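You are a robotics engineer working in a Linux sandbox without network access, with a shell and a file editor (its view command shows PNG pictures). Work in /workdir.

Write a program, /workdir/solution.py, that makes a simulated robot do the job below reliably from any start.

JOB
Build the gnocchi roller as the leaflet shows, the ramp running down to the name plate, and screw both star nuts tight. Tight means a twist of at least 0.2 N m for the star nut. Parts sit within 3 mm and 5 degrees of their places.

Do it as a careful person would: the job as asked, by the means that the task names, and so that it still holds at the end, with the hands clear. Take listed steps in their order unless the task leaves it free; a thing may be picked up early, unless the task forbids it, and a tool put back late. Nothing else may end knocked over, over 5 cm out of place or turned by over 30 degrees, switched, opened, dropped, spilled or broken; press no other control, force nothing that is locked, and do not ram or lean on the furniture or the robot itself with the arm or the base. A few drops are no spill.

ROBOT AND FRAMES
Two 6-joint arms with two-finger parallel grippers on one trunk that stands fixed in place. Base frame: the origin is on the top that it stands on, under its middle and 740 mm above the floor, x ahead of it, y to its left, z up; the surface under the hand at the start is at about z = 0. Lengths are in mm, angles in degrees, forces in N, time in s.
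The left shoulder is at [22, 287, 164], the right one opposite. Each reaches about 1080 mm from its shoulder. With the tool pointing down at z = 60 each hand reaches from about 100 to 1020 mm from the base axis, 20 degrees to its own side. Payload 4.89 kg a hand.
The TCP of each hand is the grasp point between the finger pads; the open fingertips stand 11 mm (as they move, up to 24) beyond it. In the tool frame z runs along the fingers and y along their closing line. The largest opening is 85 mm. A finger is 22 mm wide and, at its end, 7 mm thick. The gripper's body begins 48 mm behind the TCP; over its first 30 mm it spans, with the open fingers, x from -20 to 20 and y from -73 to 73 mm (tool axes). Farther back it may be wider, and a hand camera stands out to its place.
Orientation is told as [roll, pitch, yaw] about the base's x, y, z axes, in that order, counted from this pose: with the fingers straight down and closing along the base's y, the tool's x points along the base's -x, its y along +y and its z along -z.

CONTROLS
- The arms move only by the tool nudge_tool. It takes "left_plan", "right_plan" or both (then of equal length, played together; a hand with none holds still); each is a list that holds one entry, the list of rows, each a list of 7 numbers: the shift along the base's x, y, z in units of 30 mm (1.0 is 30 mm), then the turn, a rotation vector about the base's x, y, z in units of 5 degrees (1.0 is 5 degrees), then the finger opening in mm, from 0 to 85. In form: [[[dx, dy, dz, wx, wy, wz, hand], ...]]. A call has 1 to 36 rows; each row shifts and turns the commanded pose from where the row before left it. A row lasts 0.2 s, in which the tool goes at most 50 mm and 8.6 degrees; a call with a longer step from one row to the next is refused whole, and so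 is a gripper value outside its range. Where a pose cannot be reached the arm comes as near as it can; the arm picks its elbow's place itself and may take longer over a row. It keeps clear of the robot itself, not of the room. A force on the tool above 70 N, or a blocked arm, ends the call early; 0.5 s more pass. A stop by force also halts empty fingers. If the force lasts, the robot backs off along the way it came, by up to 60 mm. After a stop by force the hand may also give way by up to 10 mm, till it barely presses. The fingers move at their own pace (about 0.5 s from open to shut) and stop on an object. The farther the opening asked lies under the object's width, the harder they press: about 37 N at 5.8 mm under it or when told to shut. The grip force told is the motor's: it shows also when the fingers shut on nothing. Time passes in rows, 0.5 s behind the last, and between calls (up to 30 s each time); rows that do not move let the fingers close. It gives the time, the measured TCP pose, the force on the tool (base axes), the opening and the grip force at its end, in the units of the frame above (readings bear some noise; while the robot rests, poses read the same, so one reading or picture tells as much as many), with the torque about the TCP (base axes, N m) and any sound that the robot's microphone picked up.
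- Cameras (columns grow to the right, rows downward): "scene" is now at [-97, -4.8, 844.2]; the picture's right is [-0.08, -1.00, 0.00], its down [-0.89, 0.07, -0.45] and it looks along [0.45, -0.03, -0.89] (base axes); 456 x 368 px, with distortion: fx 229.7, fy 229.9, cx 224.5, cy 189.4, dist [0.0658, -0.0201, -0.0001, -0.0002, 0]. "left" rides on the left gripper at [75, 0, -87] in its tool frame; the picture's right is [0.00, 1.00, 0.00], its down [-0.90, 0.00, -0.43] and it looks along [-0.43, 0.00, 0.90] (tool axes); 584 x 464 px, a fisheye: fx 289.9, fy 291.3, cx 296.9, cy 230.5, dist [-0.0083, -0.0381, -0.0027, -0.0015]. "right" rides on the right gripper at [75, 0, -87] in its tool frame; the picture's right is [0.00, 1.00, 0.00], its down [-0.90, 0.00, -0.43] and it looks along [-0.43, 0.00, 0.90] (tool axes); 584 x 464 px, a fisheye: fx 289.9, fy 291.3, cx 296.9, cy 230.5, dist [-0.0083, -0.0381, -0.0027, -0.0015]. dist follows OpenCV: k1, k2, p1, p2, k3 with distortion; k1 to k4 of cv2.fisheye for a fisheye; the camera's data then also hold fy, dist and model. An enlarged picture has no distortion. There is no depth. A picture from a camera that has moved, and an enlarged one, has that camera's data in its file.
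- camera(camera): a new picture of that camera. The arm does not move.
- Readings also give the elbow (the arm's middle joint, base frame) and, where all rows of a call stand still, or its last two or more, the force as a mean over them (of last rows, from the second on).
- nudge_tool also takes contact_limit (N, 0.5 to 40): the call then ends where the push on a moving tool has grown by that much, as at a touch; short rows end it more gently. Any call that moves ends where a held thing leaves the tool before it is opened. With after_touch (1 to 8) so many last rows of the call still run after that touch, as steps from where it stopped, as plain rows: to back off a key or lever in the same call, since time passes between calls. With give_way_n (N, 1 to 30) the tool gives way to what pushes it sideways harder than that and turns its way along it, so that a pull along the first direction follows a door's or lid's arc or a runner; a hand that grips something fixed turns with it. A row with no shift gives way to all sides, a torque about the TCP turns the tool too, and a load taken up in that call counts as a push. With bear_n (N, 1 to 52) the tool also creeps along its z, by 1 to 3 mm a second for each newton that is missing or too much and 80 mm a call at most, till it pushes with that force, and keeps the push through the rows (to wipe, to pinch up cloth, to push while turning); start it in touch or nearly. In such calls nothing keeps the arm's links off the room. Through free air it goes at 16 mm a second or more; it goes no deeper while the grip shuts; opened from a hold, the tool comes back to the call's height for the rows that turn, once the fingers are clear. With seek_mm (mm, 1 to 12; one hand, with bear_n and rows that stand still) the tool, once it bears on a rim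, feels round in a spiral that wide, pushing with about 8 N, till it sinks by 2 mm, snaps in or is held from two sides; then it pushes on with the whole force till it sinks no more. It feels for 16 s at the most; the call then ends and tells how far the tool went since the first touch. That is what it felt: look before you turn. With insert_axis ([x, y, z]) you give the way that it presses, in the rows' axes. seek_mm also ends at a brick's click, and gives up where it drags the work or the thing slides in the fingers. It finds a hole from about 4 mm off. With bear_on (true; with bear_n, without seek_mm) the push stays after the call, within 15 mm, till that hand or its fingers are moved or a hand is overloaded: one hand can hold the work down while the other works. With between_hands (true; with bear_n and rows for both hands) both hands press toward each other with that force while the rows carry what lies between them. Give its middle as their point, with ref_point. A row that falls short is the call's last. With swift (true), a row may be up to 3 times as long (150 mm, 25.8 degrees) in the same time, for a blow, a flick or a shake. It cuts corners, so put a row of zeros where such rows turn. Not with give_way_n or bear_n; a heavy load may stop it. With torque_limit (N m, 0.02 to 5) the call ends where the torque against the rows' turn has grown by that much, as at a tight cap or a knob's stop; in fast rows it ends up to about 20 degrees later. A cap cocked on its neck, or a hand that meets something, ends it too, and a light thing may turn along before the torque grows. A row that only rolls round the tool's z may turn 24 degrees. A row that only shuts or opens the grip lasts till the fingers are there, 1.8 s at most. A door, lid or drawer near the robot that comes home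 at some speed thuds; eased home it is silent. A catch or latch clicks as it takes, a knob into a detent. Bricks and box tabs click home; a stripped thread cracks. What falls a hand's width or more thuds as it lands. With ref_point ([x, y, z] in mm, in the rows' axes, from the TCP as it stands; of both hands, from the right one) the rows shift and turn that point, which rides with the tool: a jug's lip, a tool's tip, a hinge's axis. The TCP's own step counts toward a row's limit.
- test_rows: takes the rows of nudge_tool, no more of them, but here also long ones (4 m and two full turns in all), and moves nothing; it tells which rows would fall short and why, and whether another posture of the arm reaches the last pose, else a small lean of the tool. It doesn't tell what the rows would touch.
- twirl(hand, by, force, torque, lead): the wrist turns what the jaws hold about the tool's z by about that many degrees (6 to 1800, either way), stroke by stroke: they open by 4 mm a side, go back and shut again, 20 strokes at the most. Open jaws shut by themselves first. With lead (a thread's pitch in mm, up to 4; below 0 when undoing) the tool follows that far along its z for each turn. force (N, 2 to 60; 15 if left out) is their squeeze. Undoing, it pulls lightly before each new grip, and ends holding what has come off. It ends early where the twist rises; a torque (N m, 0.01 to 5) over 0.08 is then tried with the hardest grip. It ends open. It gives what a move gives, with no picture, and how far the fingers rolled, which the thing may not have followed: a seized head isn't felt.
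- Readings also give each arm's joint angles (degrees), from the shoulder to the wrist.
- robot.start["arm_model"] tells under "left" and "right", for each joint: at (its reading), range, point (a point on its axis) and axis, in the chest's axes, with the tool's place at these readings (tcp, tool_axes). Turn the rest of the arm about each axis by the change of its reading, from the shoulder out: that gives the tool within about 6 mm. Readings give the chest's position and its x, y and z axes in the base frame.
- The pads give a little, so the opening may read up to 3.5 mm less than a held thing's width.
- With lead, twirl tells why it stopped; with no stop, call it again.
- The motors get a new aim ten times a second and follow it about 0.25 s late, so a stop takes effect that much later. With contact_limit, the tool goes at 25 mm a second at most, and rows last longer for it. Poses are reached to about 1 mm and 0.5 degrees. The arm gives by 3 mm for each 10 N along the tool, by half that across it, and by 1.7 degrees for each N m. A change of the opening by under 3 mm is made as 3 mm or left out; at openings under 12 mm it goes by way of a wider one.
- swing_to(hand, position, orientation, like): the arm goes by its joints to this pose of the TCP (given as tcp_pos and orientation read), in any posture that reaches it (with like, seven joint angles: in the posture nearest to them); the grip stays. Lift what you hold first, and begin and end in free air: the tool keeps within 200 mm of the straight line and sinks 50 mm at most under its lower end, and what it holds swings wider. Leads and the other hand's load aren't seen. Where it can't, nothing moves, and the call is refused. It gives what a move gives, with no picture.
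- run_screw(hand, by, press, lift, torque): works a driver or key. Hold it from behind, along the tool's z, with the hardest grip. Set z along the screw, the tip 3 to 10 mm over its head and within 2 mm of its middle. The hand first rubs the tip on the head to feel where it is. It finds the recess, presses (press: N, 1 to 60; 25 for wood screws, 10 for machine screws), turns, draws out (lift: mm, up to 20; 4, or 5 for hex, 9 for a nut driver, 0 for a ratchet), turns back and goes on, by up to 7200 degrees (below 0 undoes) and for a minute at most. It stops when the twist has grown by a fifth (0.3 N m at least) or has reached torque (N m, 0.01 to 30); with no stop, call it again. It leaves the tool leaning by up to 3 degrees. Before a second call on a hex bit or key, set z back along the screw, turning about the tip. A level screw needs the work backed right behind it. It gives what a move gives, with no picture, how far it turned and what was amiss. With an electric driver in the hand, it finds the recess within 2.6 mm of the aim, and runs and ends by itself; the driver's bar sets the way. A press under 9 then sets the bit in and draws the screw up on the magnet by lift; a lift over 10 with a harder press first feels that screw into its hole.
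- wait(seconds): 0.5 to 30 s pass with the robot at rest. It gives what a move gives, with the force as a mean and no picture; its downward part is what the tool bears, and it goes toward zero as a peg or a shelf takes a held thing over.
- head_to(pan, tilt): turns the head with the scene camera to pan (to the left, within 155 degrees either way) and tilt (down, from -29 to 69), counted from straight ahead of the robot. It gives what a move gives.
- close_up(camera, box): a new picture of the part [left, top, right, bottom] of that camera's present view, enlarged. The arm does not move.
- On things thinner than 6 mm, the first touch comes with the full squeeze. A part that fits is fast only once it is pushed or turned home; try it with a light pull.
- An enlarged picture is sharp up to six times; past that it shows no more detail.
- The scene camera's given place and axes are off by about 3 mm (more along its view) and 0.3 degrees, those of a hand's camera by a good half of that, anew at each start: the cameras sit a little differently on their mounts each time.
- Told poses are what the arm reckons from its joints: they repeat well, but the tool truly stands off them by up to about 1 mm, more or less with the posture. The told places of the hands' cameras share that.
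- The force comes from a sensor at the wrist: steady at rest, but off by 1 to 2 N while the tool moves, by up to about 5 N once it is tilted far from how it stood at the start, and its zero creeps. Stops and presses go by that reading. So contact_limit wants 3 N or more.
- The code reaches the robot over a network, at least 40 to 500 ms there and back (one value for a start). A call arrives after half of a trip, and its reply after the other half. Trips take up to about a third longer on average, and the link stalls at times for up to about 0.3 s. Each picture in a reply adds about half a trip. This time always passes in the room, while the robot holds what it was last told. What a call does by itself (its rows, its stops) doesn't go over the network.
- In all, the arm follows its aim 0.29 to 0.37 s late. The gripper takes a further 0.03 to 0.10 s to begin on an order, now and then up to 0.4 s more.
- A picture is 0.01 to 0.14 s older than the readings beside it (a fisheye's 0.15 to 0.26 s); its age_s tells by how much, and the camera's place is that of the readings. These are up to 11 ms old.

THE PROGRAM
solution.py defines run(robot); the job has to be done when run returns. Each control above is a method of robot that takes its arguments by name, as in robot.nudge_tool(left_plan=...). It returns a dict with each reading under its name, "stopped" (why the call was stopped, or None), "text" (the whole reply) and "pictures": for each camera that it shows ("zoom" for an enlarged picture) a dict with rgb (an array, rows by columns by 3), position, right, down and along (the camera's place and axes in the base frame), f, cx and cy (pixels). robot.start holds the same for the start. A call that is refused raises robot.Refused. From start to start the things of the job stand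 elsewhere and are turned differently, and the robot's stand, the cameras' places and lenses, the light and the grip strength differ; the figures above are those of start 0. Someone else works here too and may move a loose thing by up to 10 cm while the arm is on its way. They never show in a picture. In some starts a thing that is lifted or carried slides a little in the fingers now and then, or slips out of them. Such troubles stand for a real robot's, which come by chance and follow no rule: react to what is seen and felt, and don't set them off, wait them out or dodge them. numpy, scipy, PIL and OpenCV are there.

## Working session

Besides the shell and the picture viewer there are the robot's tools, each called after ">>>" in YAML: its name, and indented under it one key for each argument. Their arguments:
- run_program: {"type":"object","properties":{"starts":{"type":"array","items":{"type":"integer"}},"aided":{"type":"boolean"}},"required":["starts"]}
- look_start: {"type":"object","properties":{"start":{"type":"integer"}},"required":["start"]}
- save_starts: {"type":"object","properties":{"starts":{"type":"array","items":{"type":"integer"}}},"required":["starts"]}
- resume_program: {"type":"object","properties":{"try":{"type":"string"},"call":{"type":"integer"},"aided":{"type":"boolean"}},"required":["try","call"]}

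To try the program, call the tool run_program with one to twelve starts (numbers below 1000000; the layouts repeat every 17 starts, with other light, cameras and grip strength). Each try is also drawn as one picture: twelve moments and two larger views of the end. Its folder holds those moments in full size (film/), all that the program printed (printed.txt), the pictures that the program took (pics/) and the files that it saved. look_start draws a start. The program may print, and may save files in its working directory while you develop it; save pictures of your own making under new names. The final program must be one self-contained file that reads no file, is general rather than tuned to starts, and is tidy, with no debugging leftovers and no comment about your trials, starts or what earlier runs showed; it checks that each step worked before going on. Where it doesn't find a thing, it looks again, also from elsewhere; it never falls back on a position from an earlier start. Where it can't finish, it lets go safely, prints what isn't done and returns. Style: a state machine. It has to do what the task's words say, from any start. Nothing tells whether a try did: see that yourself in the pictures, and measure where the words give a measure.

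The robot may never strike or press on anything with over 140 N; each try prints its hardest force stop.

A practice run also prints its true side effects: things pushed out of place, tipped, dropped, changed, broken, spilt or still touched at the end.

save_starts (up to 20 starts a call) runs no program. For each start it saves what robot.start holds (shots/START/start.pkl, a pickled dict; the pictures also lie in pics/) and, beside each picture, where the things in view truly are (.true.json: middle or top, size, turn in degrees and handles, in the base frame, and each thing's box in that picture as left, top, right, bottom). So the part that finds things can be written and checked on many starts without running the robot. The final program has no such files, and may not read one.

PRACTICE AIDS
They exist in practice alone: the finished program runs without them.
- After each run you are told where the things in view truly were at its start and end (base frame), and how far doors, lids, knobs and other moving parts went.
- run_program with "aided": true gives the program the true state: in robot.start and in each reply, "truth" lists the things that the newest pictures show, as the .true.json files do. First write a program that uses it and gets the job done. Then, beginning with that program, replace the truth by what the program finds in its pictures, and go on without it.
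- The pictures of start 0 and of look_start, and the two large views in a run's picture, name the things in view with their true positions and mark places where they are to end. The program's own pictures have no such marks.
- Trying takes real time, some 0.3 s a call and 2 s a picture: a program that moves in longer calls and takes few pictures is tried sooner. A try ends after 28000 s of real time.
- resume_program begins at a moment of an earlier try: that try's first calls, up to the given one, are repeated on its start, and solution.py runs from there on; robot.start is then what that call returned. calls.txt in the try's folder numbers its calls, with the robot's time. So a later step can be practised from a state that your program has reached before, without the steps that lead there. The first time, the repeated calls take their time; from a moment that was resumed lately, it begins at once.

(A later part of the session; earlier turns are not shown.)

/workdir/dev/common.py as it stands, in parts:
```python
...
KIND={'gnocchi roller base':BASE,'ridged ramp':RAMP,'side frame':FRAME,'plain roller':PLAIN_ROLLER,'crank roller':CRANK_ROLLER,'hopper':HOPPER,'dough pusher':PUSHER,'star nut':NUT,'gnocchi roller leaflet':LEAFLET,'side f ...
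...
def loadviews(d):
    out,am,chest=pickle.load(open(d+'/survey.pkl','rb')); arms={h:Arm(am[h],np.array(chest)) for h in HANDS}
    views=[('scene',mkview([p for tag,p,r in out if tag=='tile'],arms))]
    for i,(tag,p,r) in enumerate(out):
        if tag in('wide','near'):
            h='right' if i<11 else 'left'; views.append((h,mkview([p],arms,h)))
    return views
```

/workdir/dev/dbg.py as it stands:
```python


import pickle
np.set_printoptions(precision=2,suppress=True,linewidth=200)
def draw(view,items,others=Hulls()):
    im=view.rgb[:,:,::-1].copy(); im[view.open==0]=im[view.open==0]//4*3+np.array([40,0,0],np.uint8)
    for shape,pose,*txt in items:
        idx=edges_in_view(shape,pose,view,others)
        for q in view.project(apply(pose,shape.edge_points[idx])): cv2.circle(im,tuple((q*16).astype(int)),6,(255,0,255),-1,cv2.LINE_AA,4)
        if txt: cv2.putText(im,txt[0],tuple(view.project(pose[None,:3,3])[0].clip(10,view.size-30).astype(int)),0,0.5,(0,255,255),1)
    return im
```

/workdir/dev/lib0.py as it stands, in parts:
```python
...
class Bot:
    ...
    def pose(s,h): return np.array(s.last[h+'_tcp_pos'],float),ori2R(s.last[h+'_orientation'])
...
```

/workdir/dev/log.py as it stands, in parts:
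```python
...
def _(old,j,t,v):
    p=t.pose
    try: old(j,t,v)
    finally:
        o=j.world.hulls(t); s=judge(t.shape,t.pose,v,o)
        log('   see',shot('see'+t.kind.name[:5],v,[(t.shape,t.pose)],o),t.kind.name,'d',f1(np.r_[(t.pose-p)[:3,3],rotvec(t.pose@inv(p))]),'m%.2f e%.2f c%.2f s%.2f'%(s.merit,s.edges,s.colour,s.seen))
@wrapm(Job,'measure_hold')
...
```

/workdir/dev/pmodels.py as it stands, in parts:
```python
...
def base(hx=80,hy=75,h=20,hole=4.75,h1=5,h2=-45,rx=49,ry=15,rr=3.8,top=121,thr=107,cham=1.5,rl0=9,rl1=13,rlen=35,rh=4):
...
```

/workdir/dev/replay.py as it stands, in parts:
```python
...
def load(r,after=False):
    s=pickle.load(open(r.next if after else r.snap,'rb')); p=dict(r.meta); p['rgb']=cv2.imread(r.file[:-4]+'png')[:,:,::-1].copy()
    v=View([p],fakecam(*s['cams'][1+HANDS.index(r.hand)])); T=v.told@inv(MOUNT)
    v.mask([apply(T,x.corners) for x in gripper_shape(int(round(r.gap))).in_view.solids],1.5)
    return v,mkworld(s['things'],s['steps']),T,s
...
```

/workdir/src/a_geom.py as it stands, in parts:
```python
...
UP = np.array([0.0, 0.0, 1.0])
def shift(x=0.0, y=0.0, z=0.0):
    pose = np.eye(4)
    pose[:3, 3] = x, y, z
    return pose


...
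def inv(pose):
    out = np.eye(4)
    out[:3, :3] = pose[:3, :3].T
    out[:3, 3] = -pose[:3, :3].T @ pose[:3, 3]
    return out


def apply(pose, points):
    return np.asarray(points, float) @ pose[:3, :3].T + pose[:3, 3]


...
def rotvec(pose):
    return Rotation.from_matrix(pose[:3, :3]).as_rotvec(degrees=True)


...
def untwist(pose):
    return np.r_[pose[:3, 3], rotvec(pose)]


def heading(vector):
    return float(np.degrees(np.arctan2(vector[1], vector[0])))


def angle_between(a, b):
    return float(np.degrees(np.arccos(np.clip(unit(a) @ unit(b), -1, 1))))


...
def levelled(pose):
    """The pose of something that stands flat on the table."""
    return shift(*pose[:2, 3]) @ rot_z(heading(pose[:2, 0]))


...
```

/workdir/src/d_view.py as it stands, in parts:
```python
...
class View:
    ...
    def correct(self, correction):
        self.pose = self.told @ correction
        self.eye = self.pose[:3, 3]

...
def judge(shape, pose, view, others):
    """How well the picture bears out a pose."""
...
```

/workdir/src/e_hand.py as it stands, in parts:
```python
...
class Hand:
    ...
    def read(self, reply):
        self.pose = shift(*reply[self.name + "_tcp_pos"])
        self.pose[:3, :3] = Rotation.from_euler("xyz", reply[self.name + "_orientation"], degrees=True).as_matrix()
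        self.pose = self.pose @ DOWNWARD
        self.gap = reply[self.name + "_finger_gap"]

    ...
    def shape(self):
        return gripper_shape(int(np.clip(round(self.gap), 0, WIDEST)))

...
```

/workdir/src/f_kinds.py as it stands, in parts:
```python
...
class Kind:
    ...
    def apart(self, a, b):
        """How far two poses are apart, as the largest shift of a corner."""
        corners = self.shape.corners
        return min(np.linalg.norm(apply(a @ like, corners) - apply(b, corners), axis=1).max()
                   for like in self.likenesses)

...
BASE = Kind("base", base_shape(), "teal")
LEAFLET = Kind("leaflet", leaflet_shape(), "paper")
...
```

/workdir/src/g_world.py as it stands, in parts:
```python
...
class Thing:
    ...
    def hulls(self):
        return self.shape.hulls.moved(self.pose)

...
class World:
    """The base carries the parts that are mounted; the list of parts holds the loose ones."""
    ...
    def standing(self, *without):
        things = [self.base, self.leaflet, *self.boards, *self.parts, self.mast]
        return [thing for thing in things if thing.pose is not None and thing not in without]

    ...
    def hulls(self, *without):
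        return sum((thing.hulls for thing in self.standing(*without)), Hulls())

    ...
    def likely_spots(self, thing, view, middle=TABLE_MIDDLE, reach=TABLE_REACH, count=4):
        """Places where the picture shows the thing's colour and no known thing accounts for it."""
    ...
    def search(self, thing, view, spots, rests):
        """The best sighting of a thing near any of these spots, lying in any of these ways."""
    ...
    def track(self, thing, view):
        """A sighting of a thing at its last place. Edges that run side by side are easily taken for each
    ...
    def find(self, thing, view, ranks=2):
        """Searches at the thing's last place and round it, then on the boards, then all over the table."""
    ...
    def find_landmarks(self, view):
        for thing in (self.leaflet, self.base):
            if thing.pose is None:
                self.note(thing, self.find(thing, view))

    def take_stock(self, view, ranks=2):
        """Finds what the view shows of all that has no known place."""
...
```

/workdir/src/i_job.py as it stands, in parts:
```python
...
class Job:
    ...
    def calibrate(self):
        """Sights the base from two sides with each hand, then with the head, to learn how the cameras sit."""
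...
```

```bash
cd /workdir; cat src/h_plan.py; for f in dev/t_find.py dev/t_plan.py dev/common.py dev/replay.py dev/lg.sh dev/ed.py; do echo "#### $f"; cat $f; done; ls runs shots
```

```text
# ---------------------------------------------------------------- planning

STEEPEST = 64.0
HOVER = 70.0
HEADROOM = 27.0

Place = collections.namedtuple("Place", "pose cost")
Plan = collections.namedtuple("Plan", "cost hand part grasp place opening release")
Fingers = collections.namedtuple("Fingers", "cost opening")


class Purpose(enum.Enum):
    """What a part is picked up for, the most wanted first."""
    MOUNT = "to set it in its place"
    STAND = "to stand it upright on a board"
    SHIFT = "to lay it where there is more room"


def thinned(points, cell):
    return points[np.unique(points // cell, axis=0, return_index=True)[1]]


def ball_gaps(points, centres, radii):
    return (np.linalg.norm(points[..., None, :] - centres, axis=-1) - radii).min(-1)


def turns_between(a, b):
    return np.degrees(np.arccos(np.clip(((a[..., :3, :3] * b[..., :3, :3]).sum((-1, -2)) - 1) / 2, -1, 1)))


class Room:
    """All that a hand, its arm and the part that it handles have to keep clear of."""

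    def __init__(self, world, hand, part=None):
        self.hand, self.part = hand, part
        self.hulls, self.top = world.hulls(part), world.top(part)
        self.points = np.concatenate([apply(thing.pose, thing.shape.points) for thing in world.standing(part)])
        self.tree, self.coarse_tree = cKDTree(self.points), cKDTree(thinned(self.points, 12))
        other = next(other for other in hand.body.hands if other is not hand)
        _, _, centres, radii = other.arm.balls(other.pose[None])
        gripper = apply(other.pose, [[0, 0, -20], [0, 0, -70], [0, 0, -120], [50, 0, -100]])
        self.other_arm = np.r_[centres[0], gripper], np.r_[radii, [60] * len(gripper)]
        self.columns = np.array([each.arm.root * [1, 1, share] for each in (hand, other) for share in (0.2, 0.6, 1)])
        self.finger_cache = {}

    def arm_gaps(self, poses):
        """For each tool pose: how near the arm comes to the things (far below 0 if out of reach), and its roll."""
        fine, roll, centres, radii = self.hand.arm.balls(poses)
        distances = self.coarse_tree.query(centres, distance_upper_bound=95)[0]
        return np.where(fine, (np.minimum(distances, centres[..., 2]) - radii).min(1), -np.inf), roll

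    def strain(self, poses):
        """How awkward each tool pose is for the arm; infinite where it will not do."""
        lean = np.degrees(np.arccos(np.clip(-poses[..., 2, 2], -1, 1)))
        costs, upright = np.full(lean.shape, np.inf), lean < STEEPEST
        if upright.any():
            gaps, roll = self.arm_gaps(poses[upright])
            costs[upright] = np.where(gaps > -8, (lean[upright] / 32) ** 2 + (roll / 150) ** 2
                                      + np.maximum(0, 30 - gaps) / 6, np.inf)
        return costs

    def gap(self, shape, poses, reach=10.0):
        """How near a shape comes to the table and the things at any of these poses."""
        points = np.concatenate([apply(pose, shape.points) for pose in poses])
        gap = min(points[:, 2].min(), self.hulls.distance(points, reach).min())
        if gap > 0:
            near = self.tree.query_ball_point(apply(poses[0], shape.middle), shape.radius + reach)
            if near:
                gap = min(gap, shape.hulls.distance(apply(inv(poses[0]), self.points[near]), reach).min())
        return gap

    def fingers(self, pose, width):
        """The best opening to come to a grasp with or to leave it with, and a cost for how tight that is."""
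        key = (width, *(pose[:3] * [10, 10, 10, 1]).round(1).ravel())
        if key not in self.finger_cache:
            shut = self.gap(gripper_shape(round(width)), [lifted(pose, height) for height in (0, 15, 40, 80)])
            room, opening = shut, None
            for spare in (2.5, 4, 6, 9) * bool(shut > 0.5):
                wider = min(round(width + 2 * spare), WIDEST)
                gap = self.gap(gripper_shape(wider), [backed(pose, back) for back in (0, 12, 35, HOVER)])
                gap = min(gap, 0.35 * (wider - width))
                if opening is not None and gap <= room:
                    break
                room, opening = gap, wider
            room = min(room, shut)
            self.finger_cache[key] = Fingers(0.6 * max(0, 5 - room) if room > 0.5 else np.inf, opening)
        return self.finger_cache[key]

    def outline(self, hold):
        """Points of the gripper and of its load, in the tool frame."""
        points = gripper_shape(60).points[::4]
        return points if hold is None else np.r_[points, apply(hold, self.part.shape.points[::4])]

    def above(self, pose, hold=None, headroom=HEADROOM):
        """The tool pose, raised till the hand and its load are higher than the things."""
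        return lifted(pose, max(0.0, self.top + headroom - apply(pose, self.outline(hold))[:, 2].min()))

    def clear(self, stops, hold, margin, arm_margin):
        """Whether hand, load and arm keep their distance on the way from stop to stop."""
        poses = self.hand.sweep(stops, 25, 10)
        gaps, roll = self.arm_gaps(poses)
        if gaps.min() < arm_margin or np.abs(np.diff(roll, prepend=roll[0])).max() > 90:
            return False
        _, _, centres, radii = self.hand.arm.balls(poses)
        outline = self.outline(hold)
        points = np.array([apply(pose, outline) for pose in poses])
        few, upper_arm = points[:, ::12], slice(0, len(radii) // 2)
        robot_gap = min((ball_gaps(centres, *self.other_arm) - radii).min(), ball_gaps(few, *self.other_arm).min(),
                        ball_gaps(few, self.columns, 60).min(),
                        ball_gaps(few, centres[:, None, upper_arm], radii[upper_arm]).min())
        return robot_gap > 8 and self.hulls.distance(points.reshape(-1, 3), margin).min() >= margin

    def route(self, start, end, hold=None):
        """Stops on a way from one tool pose to another: up, across and down. None if there is no way."""
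        arm_margin = min(self.arm_gaps(np.array([start, end]))[0].clip(-8, 15)) - 4
        for margin, headroom in itertools.product((25.0, 10.0), (HEADROOM, 60, 110, 170, 250)):
            up, across = self.above(start, hold, headroom), self.above(end, hold, headroom)
            if (self.clear([up, across], hold, margin, arm_margin)
                    and self.gap(gripper_shape(40), straight(end, across, 25, 10)) > 0
                    and self.gap(gripper_shape(40), straight(up, start, 25, 10)[:-1]) > -4):
                return [up, across, end]
        return None

    def viewpoints(self, point, distance):
        """Tool poses from which the hand's camera sees a point past the fingers, the easiest first."""
        aim = inv(shift(*CAMERA_PLACE + distance * np.array([-0.2, 0, 1])))
        poses = np.array([shift(*point) @ rot_z(yaw) @ DOWNWARD @ aim for yaw in range(0, 360, 30)])
        costs = self.strain(poses) + turns_between(poses, self.hand.pose) / 180
        return [poses[i] for i in np.argsort(costs) if np.isfinite(costs[i])]

    def way_to(self, pose):
        """A way for the empty hand that the robot agrees with, or None."""
        stops = self.route(self.hand.pose, pose)
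        return stops if stops and self.hand.reaches(stops) else None

    def plan(self, options, places, holding=False):
        """The cheapest way to take the part with one of these grasps to one of these places, or None."""
        holds = np.array([grasp.pose for grasp in options])
        picks = self.part.pose @ holds
        costs = np.array([grasp.cost for grasp in options]) + (
            0 if holding else self.strain(picks) + turns_between(picks, self.hand.pose) / 300)
        usable = np.flatnonzero(np.isfinite(costs))
        goals = np.array([place.pose for place in places])[:, None] @ holds[usable]
        totals = (costs[usable] + self.strain(goals) + turns_between(goals, picks[usable]) / 300
                  + np.array([place.cost for place in places])[:, None])
        queue = [(totals[j, i], 0, j, i) for j, i in np.argwhere(np.isfinite(totals))]
        heapq.heapify(queue)
        ways_in, misses = {}, 0
        while queue and misses < 12:
            cost, stage, j, i = heapq.heappop(queue)
            grasp, pick, goal = options[usable[i]], picks[usable[i]], goals[j, i]
            if stage < 2:
                cost += 0 if holding and stage == 0 else self.fingers((pick, goal)[stage], grasp.width).cost
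                if np.isfinite(cost) and ways_in.get(i, True) is not None:
                    heapq.heappush(queue, (cost, stage + 1, j, i))
                continue
            if i not in ways_in:
                stops = [] if holding else self.route(self.hand.pose, backed(pick, HOVER))
                ways_in[i] = stops if holding or stops and self.hand.reaches(stops + [pick]) else None
            if ways_in[i] is not None:
                stops = self.route(pick, goal, inv(grasp.pose))
                if stops and self.hand.reaches(ways_in[i] + [pick] + stops):
                    return Plan(cost, self.hand, self.part, grasp, places[j].pose,
                                self.fingers(pick, grasp.width).opening, self.fingers(goal, grasp.width).opening)
                misses += 1
        return None


def final_places(world, step):
    """The poses in which a step's part is right."""
    return [Place(world.base.pose @ step.place @ rot_x(spin) @ like, abs(spin) / 40)
            for spin in step.spins for like in step.kind.likenesses]


def resting_places(world, part, rests):
    """Free places on the boards where a part can be put down in one of these ways."""
    hulls, kind = world.hulls(part, *world.boards), part.kind
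    spots = []
    for board in world.boards:
        if board.pose is not None:
            seats = np.array([seat[:2, 3] for _, seat in board.kind.seats])
            edge = min(kind.shape.radius, 45)
            spots += [apply(board.pose, spot + BOARD_TOP * UP) for spot in lattice(110 - edge, 135 - edge, 20)
                      if np.linalg.norm(seats - spot[:2], axis=1).min() > 60]
    spots = np.array(spots).reshape(-1, 3)
    room = np.min([hulls.distance(spots + height * UP, 150.0) for height in (5, 25, 60)], axis=0) if len(spots) else 0
    costs = (np.linalg.norm(spots - TABLE_MIDDLE, axis=1) / 200 + np.maximum(0, 300 - spots[:, 0]) / 50
             + np.maximum(0, kind.shape.radius + 50 - room) / 15)
    chosen = []
    for i in np.argsort(costs):
        if len(chosen) < 4 and all(np.linalg.norm(spots[i] - spots[j]) > 70 for j in chosen):
            chosen.append(i)
    places = []
    for i, rest, yaw in itertools.product(chosen, rests, range(0, 360, 30)):
        pose = rot_z(yaw) @ rest
        pose = shift(*spots[i] - apply(pose, kind.shape.middle) * [1, 1, 0]) @ pose
        pose = lifted(pose, BOARD_TOP - apply(pose, kind.shape.points)[:, 2].min())
        if hulls.distance(apply(pose, kind.shape.points[::5])).min() > 8:
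            places.append(Place(pose, costs[i]))
    return places
#### dev/t_find.py
exec(open('/workdir/dev/common.py').read())
TR=pickle.load(open('/workdir/dev/truths.pkl','rb'))
for d in sorted(TR):
    if len(sys.argv)>1 and d.split('start')[1] not in sys.argv[1:]: continue
    v=loadviews(d)[0][1]
    w=World(); line=[]; t0=time.time(); w.find_landmarks(v)
    tb=[p for n,p in TR[d] if KIND[n] is BASE][0]
    c,_=calibrate([(v,w.base.pose)],BASE.shape,tb,w.hulls(w.base),(3,3,4,.3,.3,.3),(.4,.4,.3,.1,.1,.1)); v.correct(c); w.base.pose=tb; w.leaflet.pose=None
    w.take_stock(v)
    for t in [w.leaflet,*w.boards,*w.parts]:
        if t.pose is None: line.append('!!%s none'%t.kind.name); continue
        e=min(np.linalg.norm(t.middle-apply(p,t.shape.middle)) for n,p in TR[d] if KIND[n] is t.kind)
        line.append('%s%s %.0f/%.0f'%('!!' if e>9 else '',t.kind.name[:3],e,judge(t.kind.shape,t.pose,v,w.hulls(t)).merit*100))
    print(d[-7:],'%.0fs'%(time.time()-t0),untwist(c).round(1),' '.join(line),flush=True)
#### dev/t_plan.py
exec(open('/workdir/dev/common.py').read())
TR=pickle.load(open('/workdir/dev/truths.pkl','rb'))
class Stub:
    class Refused(Exception): pass
    def __init__(s,n): s.start=pickle.load(open('/workdir/shots/%s/start.pkl'%n,'rb'))
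    def test_rows(s,**k):
        rows=np.array(list(k.values())[0][0]); s.most=max(getattr(s,'most',0),len(rows)); return {'text':'every row is in reach'}
def setup(d):
    j=Job(Stub(d.split('start')[1])); w=j.world; j.calibrated=True
    for h in j.body.hands: h.pose=PARKS[h.name]
    for n,p in TR[d]:
        t=next(t for t in [w.base,w.leaflet,*w.boards,*w.parts] if t.kind is KIND[n] and t.pose is None); t.pose=p
    return j,w
lean=lambda T: round(angle_between(T[:3,2],-UP))
if __name__=='__main__':
  for d in sorted(TR):
    if len(sys.argv)>1 and d.split('start')[1] not in sys.argv[1:]: continue
    j,w=setup(d); print('==',d[-7:]); tries=0
    while j.steps:
        t0=time.time()
        for pu in Purpose:
            p=j.best_plan(j.body.hands,pu); final=pu is Purpose.MOUNT
            if p: break
        if not p or tries>3:
            print('  !! no plan',j.step.name,[(c.pose[:3,3],angle_between(c.pose[:3,2],UP)) for c in j.candidates()]); c=j.candidates()[0]; c.pose=w.base.pose@j.step.place; w.mount(c); j.steps.pop(0); tries=0; continue
        r=Room(w,p.hand,p.part); G=p.part.pose@p.grasp.pose; T=p.place@p.grasp.pose; ag,roll=r.arm_gaps(np.array([G,T]))
        rt=r.route(G,T,inv(p.grasp.pose))
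        print('  %-8s %s %s c%.1f lean %d>%d open %d/%d fc %.1f/%.1f arm %d/%d roll %d>%d z%d %.1fs'%(j.step.kind.name[:8],pu.name[:2],p.hand.name[0],p.cost,lean(G),lean(T),p.opening-p.grasp.width,p.release-p.grasp.width,r.fingers(G,p.grasp.width).cost,r.fingers(T,p.grasp.width).cost,*ag.clip(-99,99),*roll,rt[0][2,3],time.time()-t0),flush=True)
        p.part.pose=p.place; tries+=1
        if pu is Purpose.SHIFT and p.part.kind is NUT and abs(p.place[2,2])<0.01: p.part.pose=lifted(p.place@shift(z=28)@rot_x(-11)@shift(z=-28),0)
        if final: w.mount(p.part); j.steps.pop(0); tries=0
#### dev/common.py
import pickle,time,glob,sys,os,json
for f in sorted(glob.glob('/workdir/src/*.py'))+['/workdir/dev/dbg.py']: exec(compile(open(f).read(),f,'exec'))
KIND={'gnocchi roller base':BASE,'ridged ramp':RAMP,'side frame':FRAME,'plain roller':PLAIN_ROLLER,'crank roller':CRANK_ROLLER,'hopper':HOPPER,'dough pusher':PUSHER,'star nut':NUT,'gnocchi roller leaflet':LEAFLET,'side frame board':FRAME_BOARD,'roller board':ROLLER_BOARD}
MOUNT=shift(*CAMERA_PLACE)@rot_y(-CAMERA_TILT)@rot_z(90)
def mkview(pics,arms,hand=None):
    cam=Camera.__new__(Camera); cam.correction=np.eye(4); cam.table_tint=np.array([0.18,0.33]); v=View(pics,cam)
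    for h in (HANDS if hand is None else (hand,)):
        T=shift(330,260 if h=='left' else -260,580)@DOWNWARD if hand is None else v.told@inv(MOUNT)
        v.mask([apply(T,s.corners) for s in gripper_shape(85).in_view.solids],1.5 if hand else 8)
        if not hand:
            ball=unit(np.array(list(itertools.product((-1,0,1),repeat=3))))
            v.mask([np.r_[a[0]+ball*rr,b[0]+ball*rr] for a,b,rr in arms[h].posture(T[None])[2]],10)
    if not hand: v.mask([s.corners for s in MAST.shape.hulls.solids],8)
    cam.balance(v)
    return v
def loadviews(d):
    out,am,chest=pickle.load(open(d+'/survey.pkl','rb')); arms={h:Arm(am[h],np.array(chest)) for h in HANDS}
    views=[('scene',mkview([p for tag,p,r in out if tag=='tile'],arms))]
    for i,(tag,p,r) in enumerate(out):
        if tag in('wide','near'):
            h='right' if i<11 else 'left'; views.append((h,mkview([p],arms,h)))
    return views
#### dev/replay.py
exec(open('/workdir/dev/common.py').read())
import re
KN={k.name:k for k in KIND.values()}
def fakecam(corr,tint):
    c=Camera.__new__(Camera); c.correction=corr; c.table_tint=tint; return c
SPIN=[0]
def mkworld(things,nsteps):
    w=World(); th=[w.base,w.leaflet,*w.boards]
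    for t,(n,p,c) in zip(th,things): t.pose,t.clarity=p,c
    w.parts=[]
    for n,p,c in things[4:]:
        t=Thing(KN[n],p); t.clarity=c; w.parts.append(t)
    for s in STEPS[:len(STEPS)-nsteps]: w.base.shape=w.base.shape.carrying(s.kind.shape,s.place@(rot_x(SPIN[0]) if s.kind is CRANK_ROLLER else np.eye(4)))
    return w
class Rec: pass
def old_run(name):
    d='/workdir/runs/'+name; pics=[]
    for f in sorted(glob.glob(d+'/pics/*zoom.json'),key=lambda f:int(os.path.basename(f).split('_')[0])):
        j=json.load(open(f))
        if j['position'][2]<800: pics.append((f,j))
    out=[]; hand='left'; op=85; call=0; state=''; k=0
    snaps=sorted(int(f[-8:-4]) for f in glob.glob(d+'/snap*.pkl'))
    for l in open(d+'/log.txt'):
        m=re.match(r'([A-Z_]+) t=.*call~(\d+) (.*)',l)
        if m: state,call,step=m[1],int(m[2]),m[3]
        m=re.match(r'  plan \w+ (\w+) .* open (\d+)',l)
        if m: hand,op=m[1],int(m[2])
        m=re.match(r'   (see|hold|seated) d(\d+)',l)
        if m:
            r=Rec(); r.kind,r.n,r.state,r.step,r.line=m[1],int(m[2]),state,step,l.strip(); r.file,r.meta=pics[k]; k+=1
            r.hand=hand if state!='CALIBRATE' else ('left' if k<3 else 'right'); r.gap=float(l.split('gap')[1]) if r.kind=='hold' else op
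            r.snap=d+'/snap%04d.pkl'%max(s for s in snaps if s<=call); r.next=d+'/snap%04d.pkl'%min([s for s in snaps if s>call] or [snaps[-1]]); out.append(r)
    assert k==len(pics),(k,len(pics))
    return out
def load(r,after=False):
    s=pickle.load(open(r.next if after else r.snap,'rb')); p=dict(r.meta); p['rgb']=cv2.imread(r.file[:-4]+'png')[:,:,::-1].copy()
    v=View([p],fakecam(*s['cams'][1+HANDS.index(r.hand)])); T=v.told@inv(MOUNT)
    v.mask([apply(T,x.corners) for x in gripper_shape(int(round(r.gap))).in_view.solids],1.5)
    return v,mkworld(s['things'],s['steps']),T,s
def show(ims,cols=3,name='a'):
    ims=[cv2.resize(i,(520,520)) for i in ims]; ims+=[ims[0]*0]*(-len(ims)%cols)
    cv2.imwrite('/workdir/view/%s.png'%name,np.vstack([np.hstack(ims[i:i+cols]) for i in range(0,len(ims),cols)]))
def f1(v): return '['+' '.join('%.1f'%x for x in np.ravel(v))+']'
#### dev/lg.sh
#!/bin/bash
# lg.sh run from-pattern count
sed -e "s/{'stopped in row.*} \[/[/" -e 's/the force on the tool changed by as much as was asked[^[]*/touch /' /workdir/runs/$1/log.txt | grep -v "missing \[\]" | sed -n "/$2/,\$p" | head -n ${3:-40} | cut -c1-190
#### dev/ed.py
def sub(p,*pairs):
    p='/workdir/src/'+p; s=open(p).read()
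    for a,b in zip(pairs[::2],pairs[1::2]):
        assert s.count(a)==1,(p,a,s.count(a)); s=s.replace(a,b)
    open(p,'w').write(s)
def span(p,a,b,new):
    p='/workdir/src/'+p; s=open(p).read(); i=s.index(a); j=s.index(b,i) if b else len(s); open(p,'w').write(s[:i]+new+s[j:])
runs:
002_start1
003_start1
004_start1
005_start1
006_start1
007_start0
007_start15
007_start16
007_start2
007_start3
007_start4
007_start7
007_start8
007_start9
008_start9
009_start9
010_start9
011_start1
012_start3
012_start7
012_start9

shots:
0
1
10
11
12
13
14
15
16
2
3
4
5
6
7
8
9
```

```bash
cd /workdir; export OMP_NUM_THREADS=1 OPENBLAS_NUM_THREADS=1; cat > /tmp/t1.py <<'E'
exec(open('/workdir/dev/common.py').read())
TR=pickle.load(open('/workdir/dev/truths.pkl','rb'))
for d in sorted(TR):
    if d.split('start')[1] not in sys.argv[1:]: continue
    v=loadviews(d)[0][1]
    w=World(); line=[]; t0=time.time(); w.find_landmarks(v)
    tb=[p for n,p in TR[d] if KIND[n] is BASE][0]
    c,_=calibrate([(v,w.base.pose)],BASE.shape,tb,w.hulls(w.base),(3,3,4,.3,.3,.3),(.4,.4,.3,.1,.1,.1)); v.correct(c); w.base.pose=tb; w.leaflet.pose=None
    w.take_stock(v)
    for t in [w.leaflet,*w.boards,*w.parts]:
        tp=min([p for n,p in TR[d] if KIND[n] is t.kind],key=lambda p:np.linalg.norm(t.middle-apply(p,t.shape.middle)))
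        s=judge(t.kind.shape,tp,v,w.hulls(t)); s2=judge(t.kind.shape,t.pose,v,w.hulls(t))
        print(t.kind.name,t.pose[:3,3],round(heading(t.pose[:2,0])),round(angle_between(t.pose[:3,2],UP)),'%.2f'%s2.merit,'true',tp[:3,3],round(heading(tp[:2,0])),round(angle_between(tp[:3,2],UP)),'%.2f seen %.2f'%(s.merit,s.seen))
    cv2.imwrite('/workdir/view/f%s.png'%d.split('start')[1],draw(v,[(t.shape,t.pose,t.kind.name) for t in w.standing(w.mast)]))
E
python3 /tmp/t1.py 0 15
```

```text
leaflet [ 14.65 -92.51  -4.77] 134 0 0.69 true [ 161.37 -237.67    0.5 ] 132 0 0.41 seen 0.69
side frame board [ 558.6  -239.52    0.82] -135 2 0.50 true [ 566. -212.    0.] 135 0 0.59 seen 0.86
roller board [161.68 140.59   1.44] 141 0 0.89 true [162. 140.   0.] 142 0 0.57 seen 0.80
ramp [ 473.09 -204.79   17.99] -45 0 0.90 true [ 474. -205.   16.] -45 0 0.85 seen 0.72
side frame [ 567.78 -314.11   19.69] 135 0 0.70 true [ 569.  -315.    16.5] 135 0 0.63 seen 0.93
side frame [ 518.75 -265.09   21.49] 134 1 0.52 true [ 520.  -265.    16.5] 135 0 0.56 seen 1.00
plain roller [191.46  65.33  35.42] 52 0 0.82 true [191.68  65.15  35.42] -128 10 0.80 seen 1.00
crank roller [170.14 159.22  34.71] -128 80 0.79 true [170.68 157.88  33.8 ] -128 75 0.57 seen 1.00
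hopper [ 648.66 -176.19   19.97] 135 0 0.87 true [ 651. -177.   16.] 135 0 0.69 seen 0.73
star nut [155.96 254.27  17.56] 22 0 0.80 true [156. 253.  16.] 142 0 0.50 seen 0.85
star nut [556.96 -77.84  -0.11] 58 0 0.53 true [526.27 -80.13  28.81] -84 90 0.43 seen 1.00
dough pusher [325.77 124.45  -0.11] -2 0 0.75 true [325.  124.   -0.1] 177 0 0.67 seen 0.97
leaflet [171.77 -62.59  -0.11] 92 1 0.70 true [170.5  -61.98   0.5 ] 92 0 0.42 seen 0.92
side frame board [ 451.82 -254.43    0.  ] 89 0 0.69 true [ 451. -255.    0.] 89 0 0.54 seen 0.89
roller board [416.88 298.53  -0.88] 87 0 0.76 true [416. 298.   0.] 87 0 0.67 seen 0.96
ramp [ 394.49 -183.21   14.85] -91 0 0.88 true [ 393. -183.   16.] -91 0 0.76 seen 1.00
side frame [ 382.8  -258.55   15.03] 89 0 0.84 true [ 381.  -258.    16.5] 89 0 0.65 seen 1.00
side frame [ 380.73 -328.49   15.31] 89 0 0.74 true [ 379.  -328.    16.5] 89 0 0.53 seen 1.00
plain roller [373.1  230.88  32.44] 177 0 0.81 true [372.89 230.5   31.44] 177 7 0.70 seen 0.99
crank roller [436.89 303.04  32.07] 177 78 0.77 true [436.25 302.68  34.29] 177 78 0.70 seen 1.00
hopper [ 509.49 -327.55   14.5 ] 80 0 0.92 true [ 507. -327.   16.] -100 0 0.64 seen 0.97
star nut [ 541.89 -148.4    22.94] 9 78 0.65 true [ 541.19 -149.11   24.3 ] 105 79 0.57 seen 1.00
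star nut [516.5  150.99  22.38] 97 108 0.60 true [579.4  143.69   5.81] -14 79 0.40 seen 1.00
dough pusher [421.78 161.19  -0.39] 149 1 0.78 true [422.  161.   -0.1] 149 0 0.76 seen 1.00
```

View /workdir/view/f0.png

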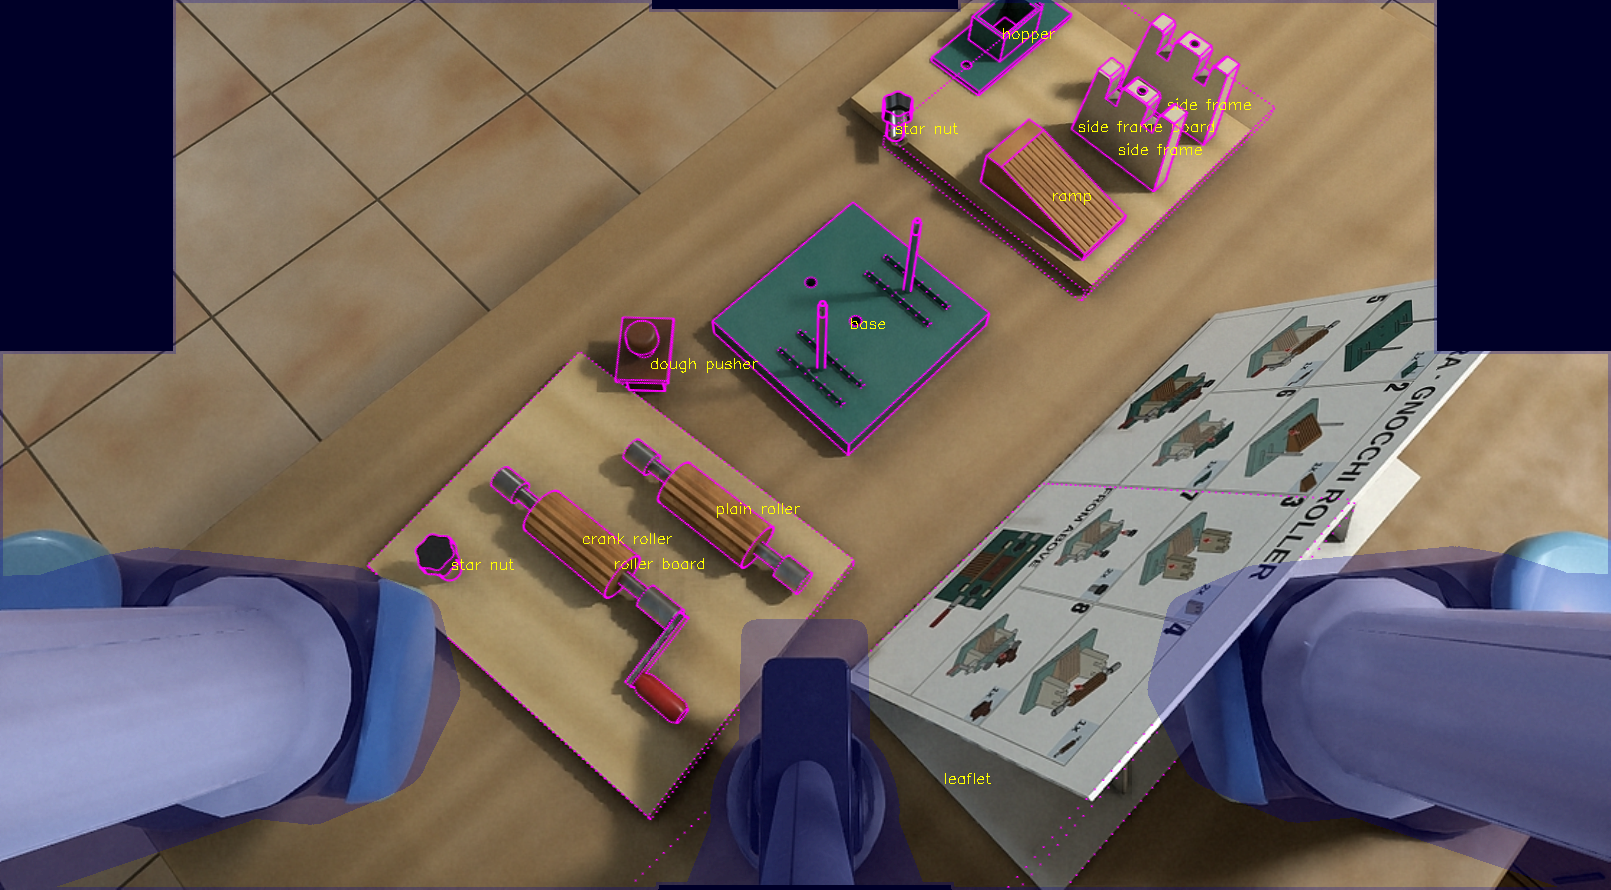

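View /workdir/view/f15.png

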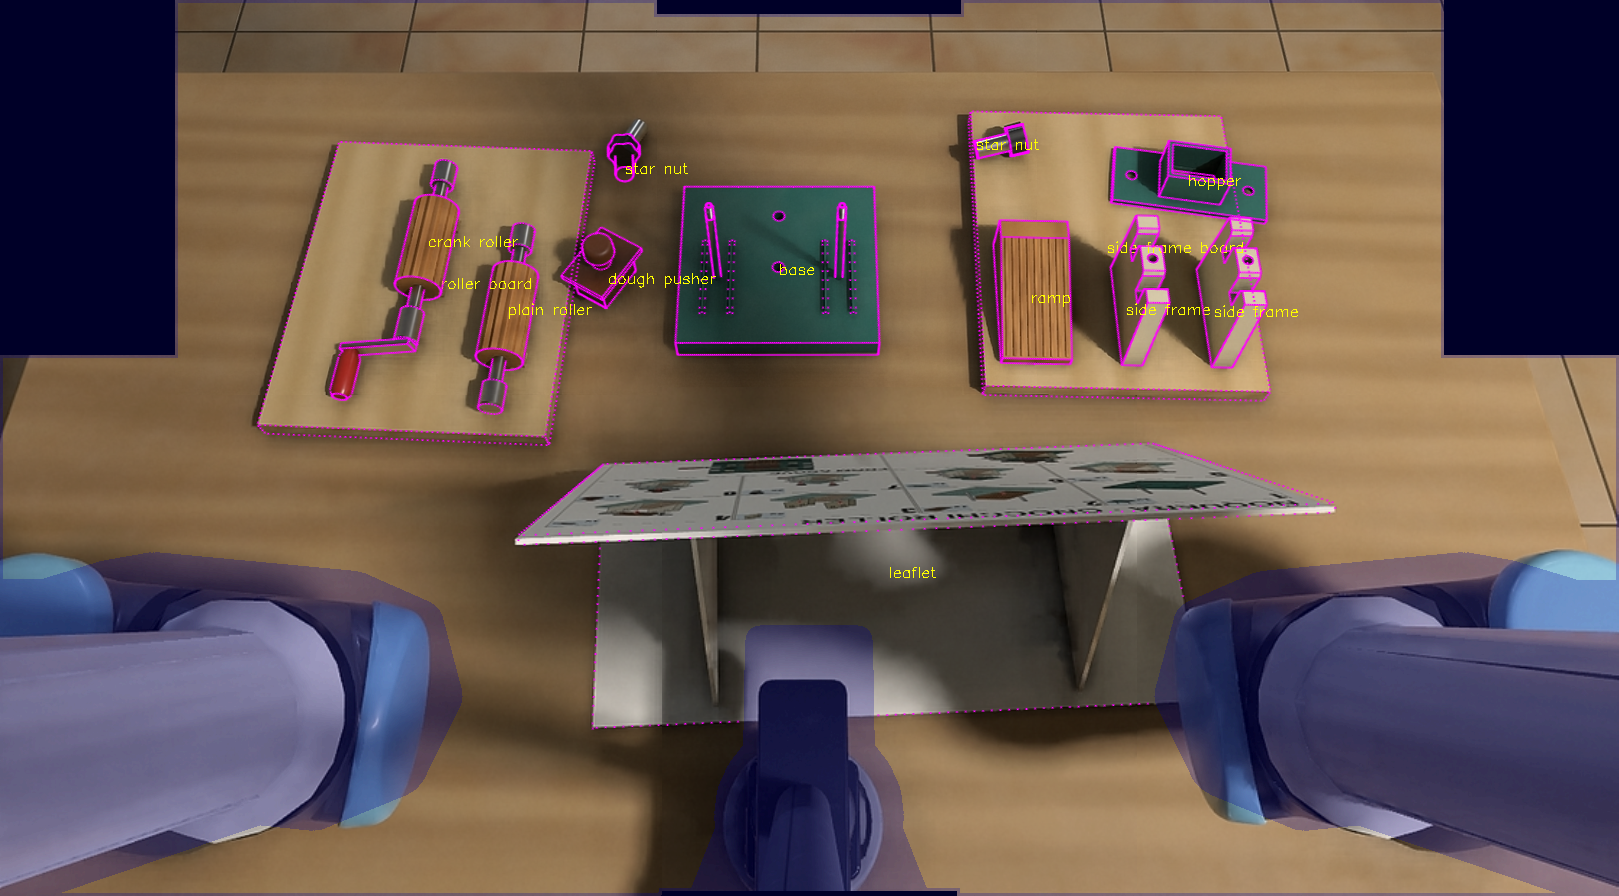

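```bash
cd /workdir; export OMP_NUM_THREADS=1 OPENBLAS_NUM_THREADS=1; cat > /tmp/t2.py <<'E'
exec(open('/workdir/dev/common.py').read())
TR=pickle.load(open('/workdir/dev/truths.pkl','rb'))
S=lambda s:'m%.2f e%.2f c%.2f s%.2f'%(s.merit,s.edges,s.colour,s.seen)
for d in sorted(TR):
    v=loadviews(d)[0][1]
    w=World(); t0=time.time(); w.find_landmarks(v)
    tl=[p for n,p in TR[d] if KIND[n] is LEAFLET][0]
    print(d[-7:],'uncal leaflet err %.0f'%LEAFLET.apart(w.leaflet.pose,tl))
    tb=[p for n,p in TR[d] if KIND[n] is BASE][0]
    c,_=calibrate([(v,w.base.pose)],BASE.shape,tb,w.hulls(w.base),(3,3,4,.3,.3,.3),(.4,.4,.3,.1,.1,.1)); v.correct(c); w.base.pose=tb; w.leaflet.pose=None
    print('  spots',[np.round(apply(inv(tl),s)[:2]-LEAFLET.key[:2]) for s in w.likely_spots(w.leaflet,v)],round(LEAFLET.spread))
    for dx in (0,-210,-105,105,210):
        w.leaflet.pose=tl@shift(dx); s=w.track(w.leaflet,v); print('   leaflet',dx,S(s),'%.0f'%LEAFLET.apart(s.pose,tl))
    w.leaflet.pose=tl
    for b in w.boards:
        kind,seat=b.kind.seats[0]; tp=[p for n,p in TR[d] if KIND[n] is b.kind][0]
        a=w.find([p for p in w.parts if p.kind is kind][0],v,ranks=1)
        b.pose=levelled(a.pose@inv(seat)); e0=b.kind.apart(b.pose,tp); s=w.track(b,v); s2=w.search(b,v,[apply(b.pose,b.kind.key)],b.kind.rests[0])
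        print('   ',b.kind.name,'guess err %.0f'%e0,'track',S(s),'%.0f'%b.kind.apart(s.pose,tp),'search',S(s2),'%.0f'%b.kind.apart(s2.pose,tp)); b.pose=tp
E
python3 /tmp/t2.py
```

```text
_start0 uncal leaflet err 13
  spots [array([-89.,   8.]), array([81.,  6.]), array([-255.,   39.]), array([251.,  15.])] 86
   leaflet 0 m0.74 e0.71 c0.79 s0.69 12
   leaflet -210 m0.45 e0.40 c0.55 s0.61 215
   leaflet -105 m0.49 e0.42 c0.64 s0.65 115
   leaflet 105 m0.64 e0.59 c0.75 s0.43 110
   leaflet 210 m0.65 e0.62 c0.70 s0.42 212
    side frame board guess err 51 track m0.28 e0.25 c0.35 s0.93 31 search m0.46 e0.49 c0.40 s0.93 271
    roller board guess err 2 track m0.85 e0.94 c0.63 s0.81 2 search m0.85 e0.94 c0.63 s0.81 3
start15 uncal leaflet err 11
  spots [array([29.,  5.]), array([-139.,   -5.]), array([198.,   7.]), array([115., 154.])] 86
   leaflet 0 m0.70 e0.83 c0.40 s0.92 5
   leaflet -210 m0.42 e0.49 c0.26 s0.81 209
   leaflet -105 m0.49 e0.59 c0.26 s0.88 96
   leaflet 105 m0.43 e0.49 c0.30 s0.93 111
   leaflet 210 m0.33 e0.37 c0.25 s0.84 209
    side frame board guess err 6 track m0.59 e0.68 c0.38 s1.00 2 search m0.59 e0.68 c0.38 s1.00 2
    roller board guess err 1 track m0.71 e0.76 c0.58 s1.00 2 search m0.72 e0.78 c0.59 s1.00 4
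start16 uncal leaflet err 6
  spots [array([57., 31.]), array([-111.,   15.]), array([225.,  15.]), array([-31., 175.])] 86
   leaflet 0 m0.81 e0.83 c0.75 s0.93 2
   leaflet -210 m0.40 e0.43 c0.31 s0.88 199
   leaflet -105 m0.56 e0.55 c0.56 s0.95 95
   leaflet 105 m0.59 e0.56 c0.67 s0.88 95
   leaflet 210 m0.51 e0.45 c0.64 s0.81 197
    side frame board guess err 3 track m0.56 e0.63 c0.40 s1.00 2 search m0.56 e0.63 c0.40 s1.00 2
    roller board guess err 3 track m0.70 e0.75 c0.57 s1.00 3 search m0.70 e0.75 c0.57 s1.00 3
_start2 uncal leaflet err 18
  spots [array([-66.,  11.]), array([103.,   7.]), array([-235.,   16.]), array([270.,  21.])] 86
   leaflet 0 m0.72 e0.65 c0.87 s0.82 2
   leaflet -210 m0.57 e0.55 c0.61 s0.72 207
   leaflet -105 m0.61 e0.54 c0.78 s0.74 109
   leaflet 105 m0.57 e0.47 c0.79 s0.71 112
   leaflet 210 m0.52 e0.44 c0.72 s0.57 214
    side frame board guess err 1 track m0.63 e0.72 c0.44 s0.68 3 search m0.75 e0.88 c0.45 s0.67 6
    roller board guess err 2 track m0.61 e0.66 c0.48 s1.00 2 search m0.61 e0.66 c0.48 s1.00 2
_start3 uncal leaflet err 10
  spots [array([62., 23.]), array([-106.,   12.]), array([230.,  18.]), array([-28., 165.])] 86
   leaflet 0 m0.81 e0.84 c0.73 s0.97 5
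   leaflet -210 m0.45 e0.49 c0.36 s0.84 210
   leaflet -105 m0.56 e0.58 c0.51 s0.90 96
   leaflet 105 m0.58 e0.57 c0.62 s0.91 95
   leaflet 210 m0.43 e0.39 c0.52 s0.86 199
    side frame board guess err 2 track m0.55 e0.60 c0.44 s1.00 3 search m0.55 e0.60 c0.44 s1.00 3
    roller board guess err 3 track m0.68 e0.73 c0.54 s1.00 3 search m0.68 e0.74 c0.54 s1.00 3
_start4 uncal leaflet err 6
  spots [array([ 8., 22.]), array([176.,  14.]), array([-160.,    6.]), array([ 96., 166.])] 86
   leaflet 0 m0.75 e0.83 c0.56 s0.92 5
   leaflet -210 m0.45 e0.49 c0.35 s0.79 210
   leaflet -105 m0.54 e0.60 c0.38 s0.87 93
   leaflet 105 m0.50 e0.52 c0.46 s0.97 93
   leaflet 210 m0.33 e0.34 c0.30 s0.89 198
    side frame board guess err 2 track m0.56 e0.63 c0.40 s1.00 1 search m0.56 e0.63 c0.40 s1.00 1
    roller board guess err 1 track m0.68 e0.73 c0.54 s1.00 2 search m0.69 e0.76 c0.54 s1.00 3
_start7 uncal leaflet err 7
  spots [array([54., 21.]), array([-115.,   20.]), array([222.,  14.]), array([139., 166.])] 86
   leaflet 0 m0.75 e0.77 c0.71 s0.97 4
   leaflet -210 m0.41 e0.44 c0.34 s0.88 203
   leaflet -105 m0.54 e0.57 c0.45 s0.91 97
   leaflet 105 m0.55 e0.52 c0.64 s0.92 92
   leaflet 210 m0.43 e0.38 c0.53 s0.83 198
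    side frame board guess err 1 track m0.54 e0.60 c0.41 s1.00 3 search m0.54 e0.60 c0.40 s1.00 2
    roller board guess err 70 track m0.34 e0.32 c0.38 s1.00 68 search m0.72 e0.78 c0.58 s1.00 4
_start8 uncal leaflet err 4
  spots [array([52., 23.]), array([-115.,    6.]), array([220.,  23.]), array([-44., 162.])] 86
   leaflet 0 m0.78 e0.82 c0.69 s0.94 4
   leaflet -210 m0.45 e0.48 c0.38 s0.81 208
   leaflet -105 m0.53 e0.55 c0.48 s0.88 101
   leaflet 105 m0.52 e0.50 c0.56 s0.93 113
   leaflet 210 m0.37 e0.35 c0.41 s0.89 197
    side frame board guess err 1 track m0.55 e0.60 c0.43 s1.00 1 search m0.55 e0.60 c0.43 s1.00 1
    roller board guess err 2 track m0.72 e0.76 c0.62 s1.00 2 search m0.72 e0.76 c0.62 s1.00 2
_start9 uncal leaflet err 4
  spots [array([-71.,   3.]), array([99.,  7.]), array([-238.,   28.]), array([  16., -143.])] 86
   leaflet 0 m0.69 e0.64 c0.81 s0.67 3
   leaflet -210 m0.46 e0.42 c0.58 s0.62 214
   leaflet -105 m0.56 e0.51 c0.67 s0.67 113
   leaflet 105 m0.69 e0.65 c0.78 s0.47 104
   leaflet 210 m0.63 e0.60 c0.69 s0.47 206
    side frame board guess err 1 track m0.58 e0.64 c0.46 s0.98 3 search m0.59 e0.65 c0.46 s0.98 4
    roller board guess err 2 track m0.73 e0.82 c0.51 s0.78 4 search m0.77 e0.88 c0.51 s0.78 6
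```

```bash
cd /workdir; export OMP_NUM_THREADS=1 OPENBLAS_NUM_THREADS=1; cat > /tmp/t3.py <<'E'
exec(open('/workdir/dev/common.py').read())
TR=pickle.load(open('/workdir/dev/truths.pkl','rb'))
S=lambda s:'m%.2f e%.2f c%.2f s%.2f'%(s.merit,s.edges,s.colour,s.seen)
for d in sorted(TR):
    if d.split('start')[1] not in ('0','7'): continue
    v=loadviews(d)[0][1]
    w=World(); t0=time.time(); w.find_landmarks(v)
    tl=[p for n,p in TR[d] if KIND[n] is LEAFLET][0]
    tb=[p for n,p in TR[d] if KIND[n] is BASE][0]
    c,_=calibrate([(v,w.base.pose)],BASE.shape,tb,w.hulls(w.base),(3,3,4,.3,.3,.3),(.4,.4,.3,.1,.1,.1)); v.correct(c); w.base.pose=tb
    w.leaflet.pose=tl
    for b in w.boards:
        kind,seat=b.kind.seats[0]; tp=[p for n,p in TR[d] if KIND[n] is b.kind][0]; ta=[p for n,p in TR[d] if KIND[n] is kind][0]
        part=[p for p in w.parts if p.kind is kind][0]
        a=w.find(part,v,ranks=1); print(kind.name,S(a),a.pose[:3,3],rotvec(a.pose),ta[:3,3],rotvec(ta),[s.round() for s in w.likely_spots(part,v)]); b.pose=tp
        print(untwist(inv(tp)@ta),untwist(seat))
E
python3 /tmp/t3.py
```

```text
ramp m0.71 e0.62 c0.91 s1.00 [ 462.12 -196.36   28.08] [ 11.99  22.58 -38.82] [ 474. -205.   16.] [  0.   0. -45.] [array([ 481., -202.,   29.]), array([ 442., -236.,   29.]), array([172., 163.,  29.]), array([195.,  67.,  29.])]
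[  70.    60.1   16.    -0.    -0.  -180. ] [ 70.  60.  16.   0.   0. 180.]
crank roller m0.80 e0.75 c0.91 s1.00 [170.58 159.47  33.48] [ -40.96   85.36 -103.74] [170.68 157.88  33.8 ] [ -40.35   81.45 -106.8 ] [array([ 494., -195.,   27.]), array([ 465., -220.,   27.]), array([176., 163.,  27.]), array([197.,  69.,  27.])]
[  4.17 -19.43  33.8  -57.69 -58.41  74.7 ] [  5.   -20.    34.   -60.36 -60.36  74.54]
ramp m0.94 e0.93 c0.95 s1.00 [ 389.86 -179.95   14.35] [  0.35   0.13 -90.21] [ 390. -180.   16.] [  0.   0. -90.] [array([ 397., -180.,   29.]), array([ 346., -174.,   29.]), array([431., 225.,  29.]), array([ 447., -185.,   29.])]
[  70.   60.   16.   -0.   -0. -180.] [ 70.  60.  16.   0.   0. 180.]
crank roller m0.60 e0.53 c0.78 s1.00 [427.67 224.22  32.64] [-80.91   0.22  -0.17] [486.26 298.26  33.81] [   0.42 -111.36  141.22] [array([ 408., -183.,   27.]), array([ 372., -179.,   27.]), array([ 445., -187.,   27.]), array([433., 224.,  27.])]
[  4.26 -20.26  33.81 -59.   -59.45  74.98] [  5.   -20.    34.   -60.36 -60.36  74.54]
```

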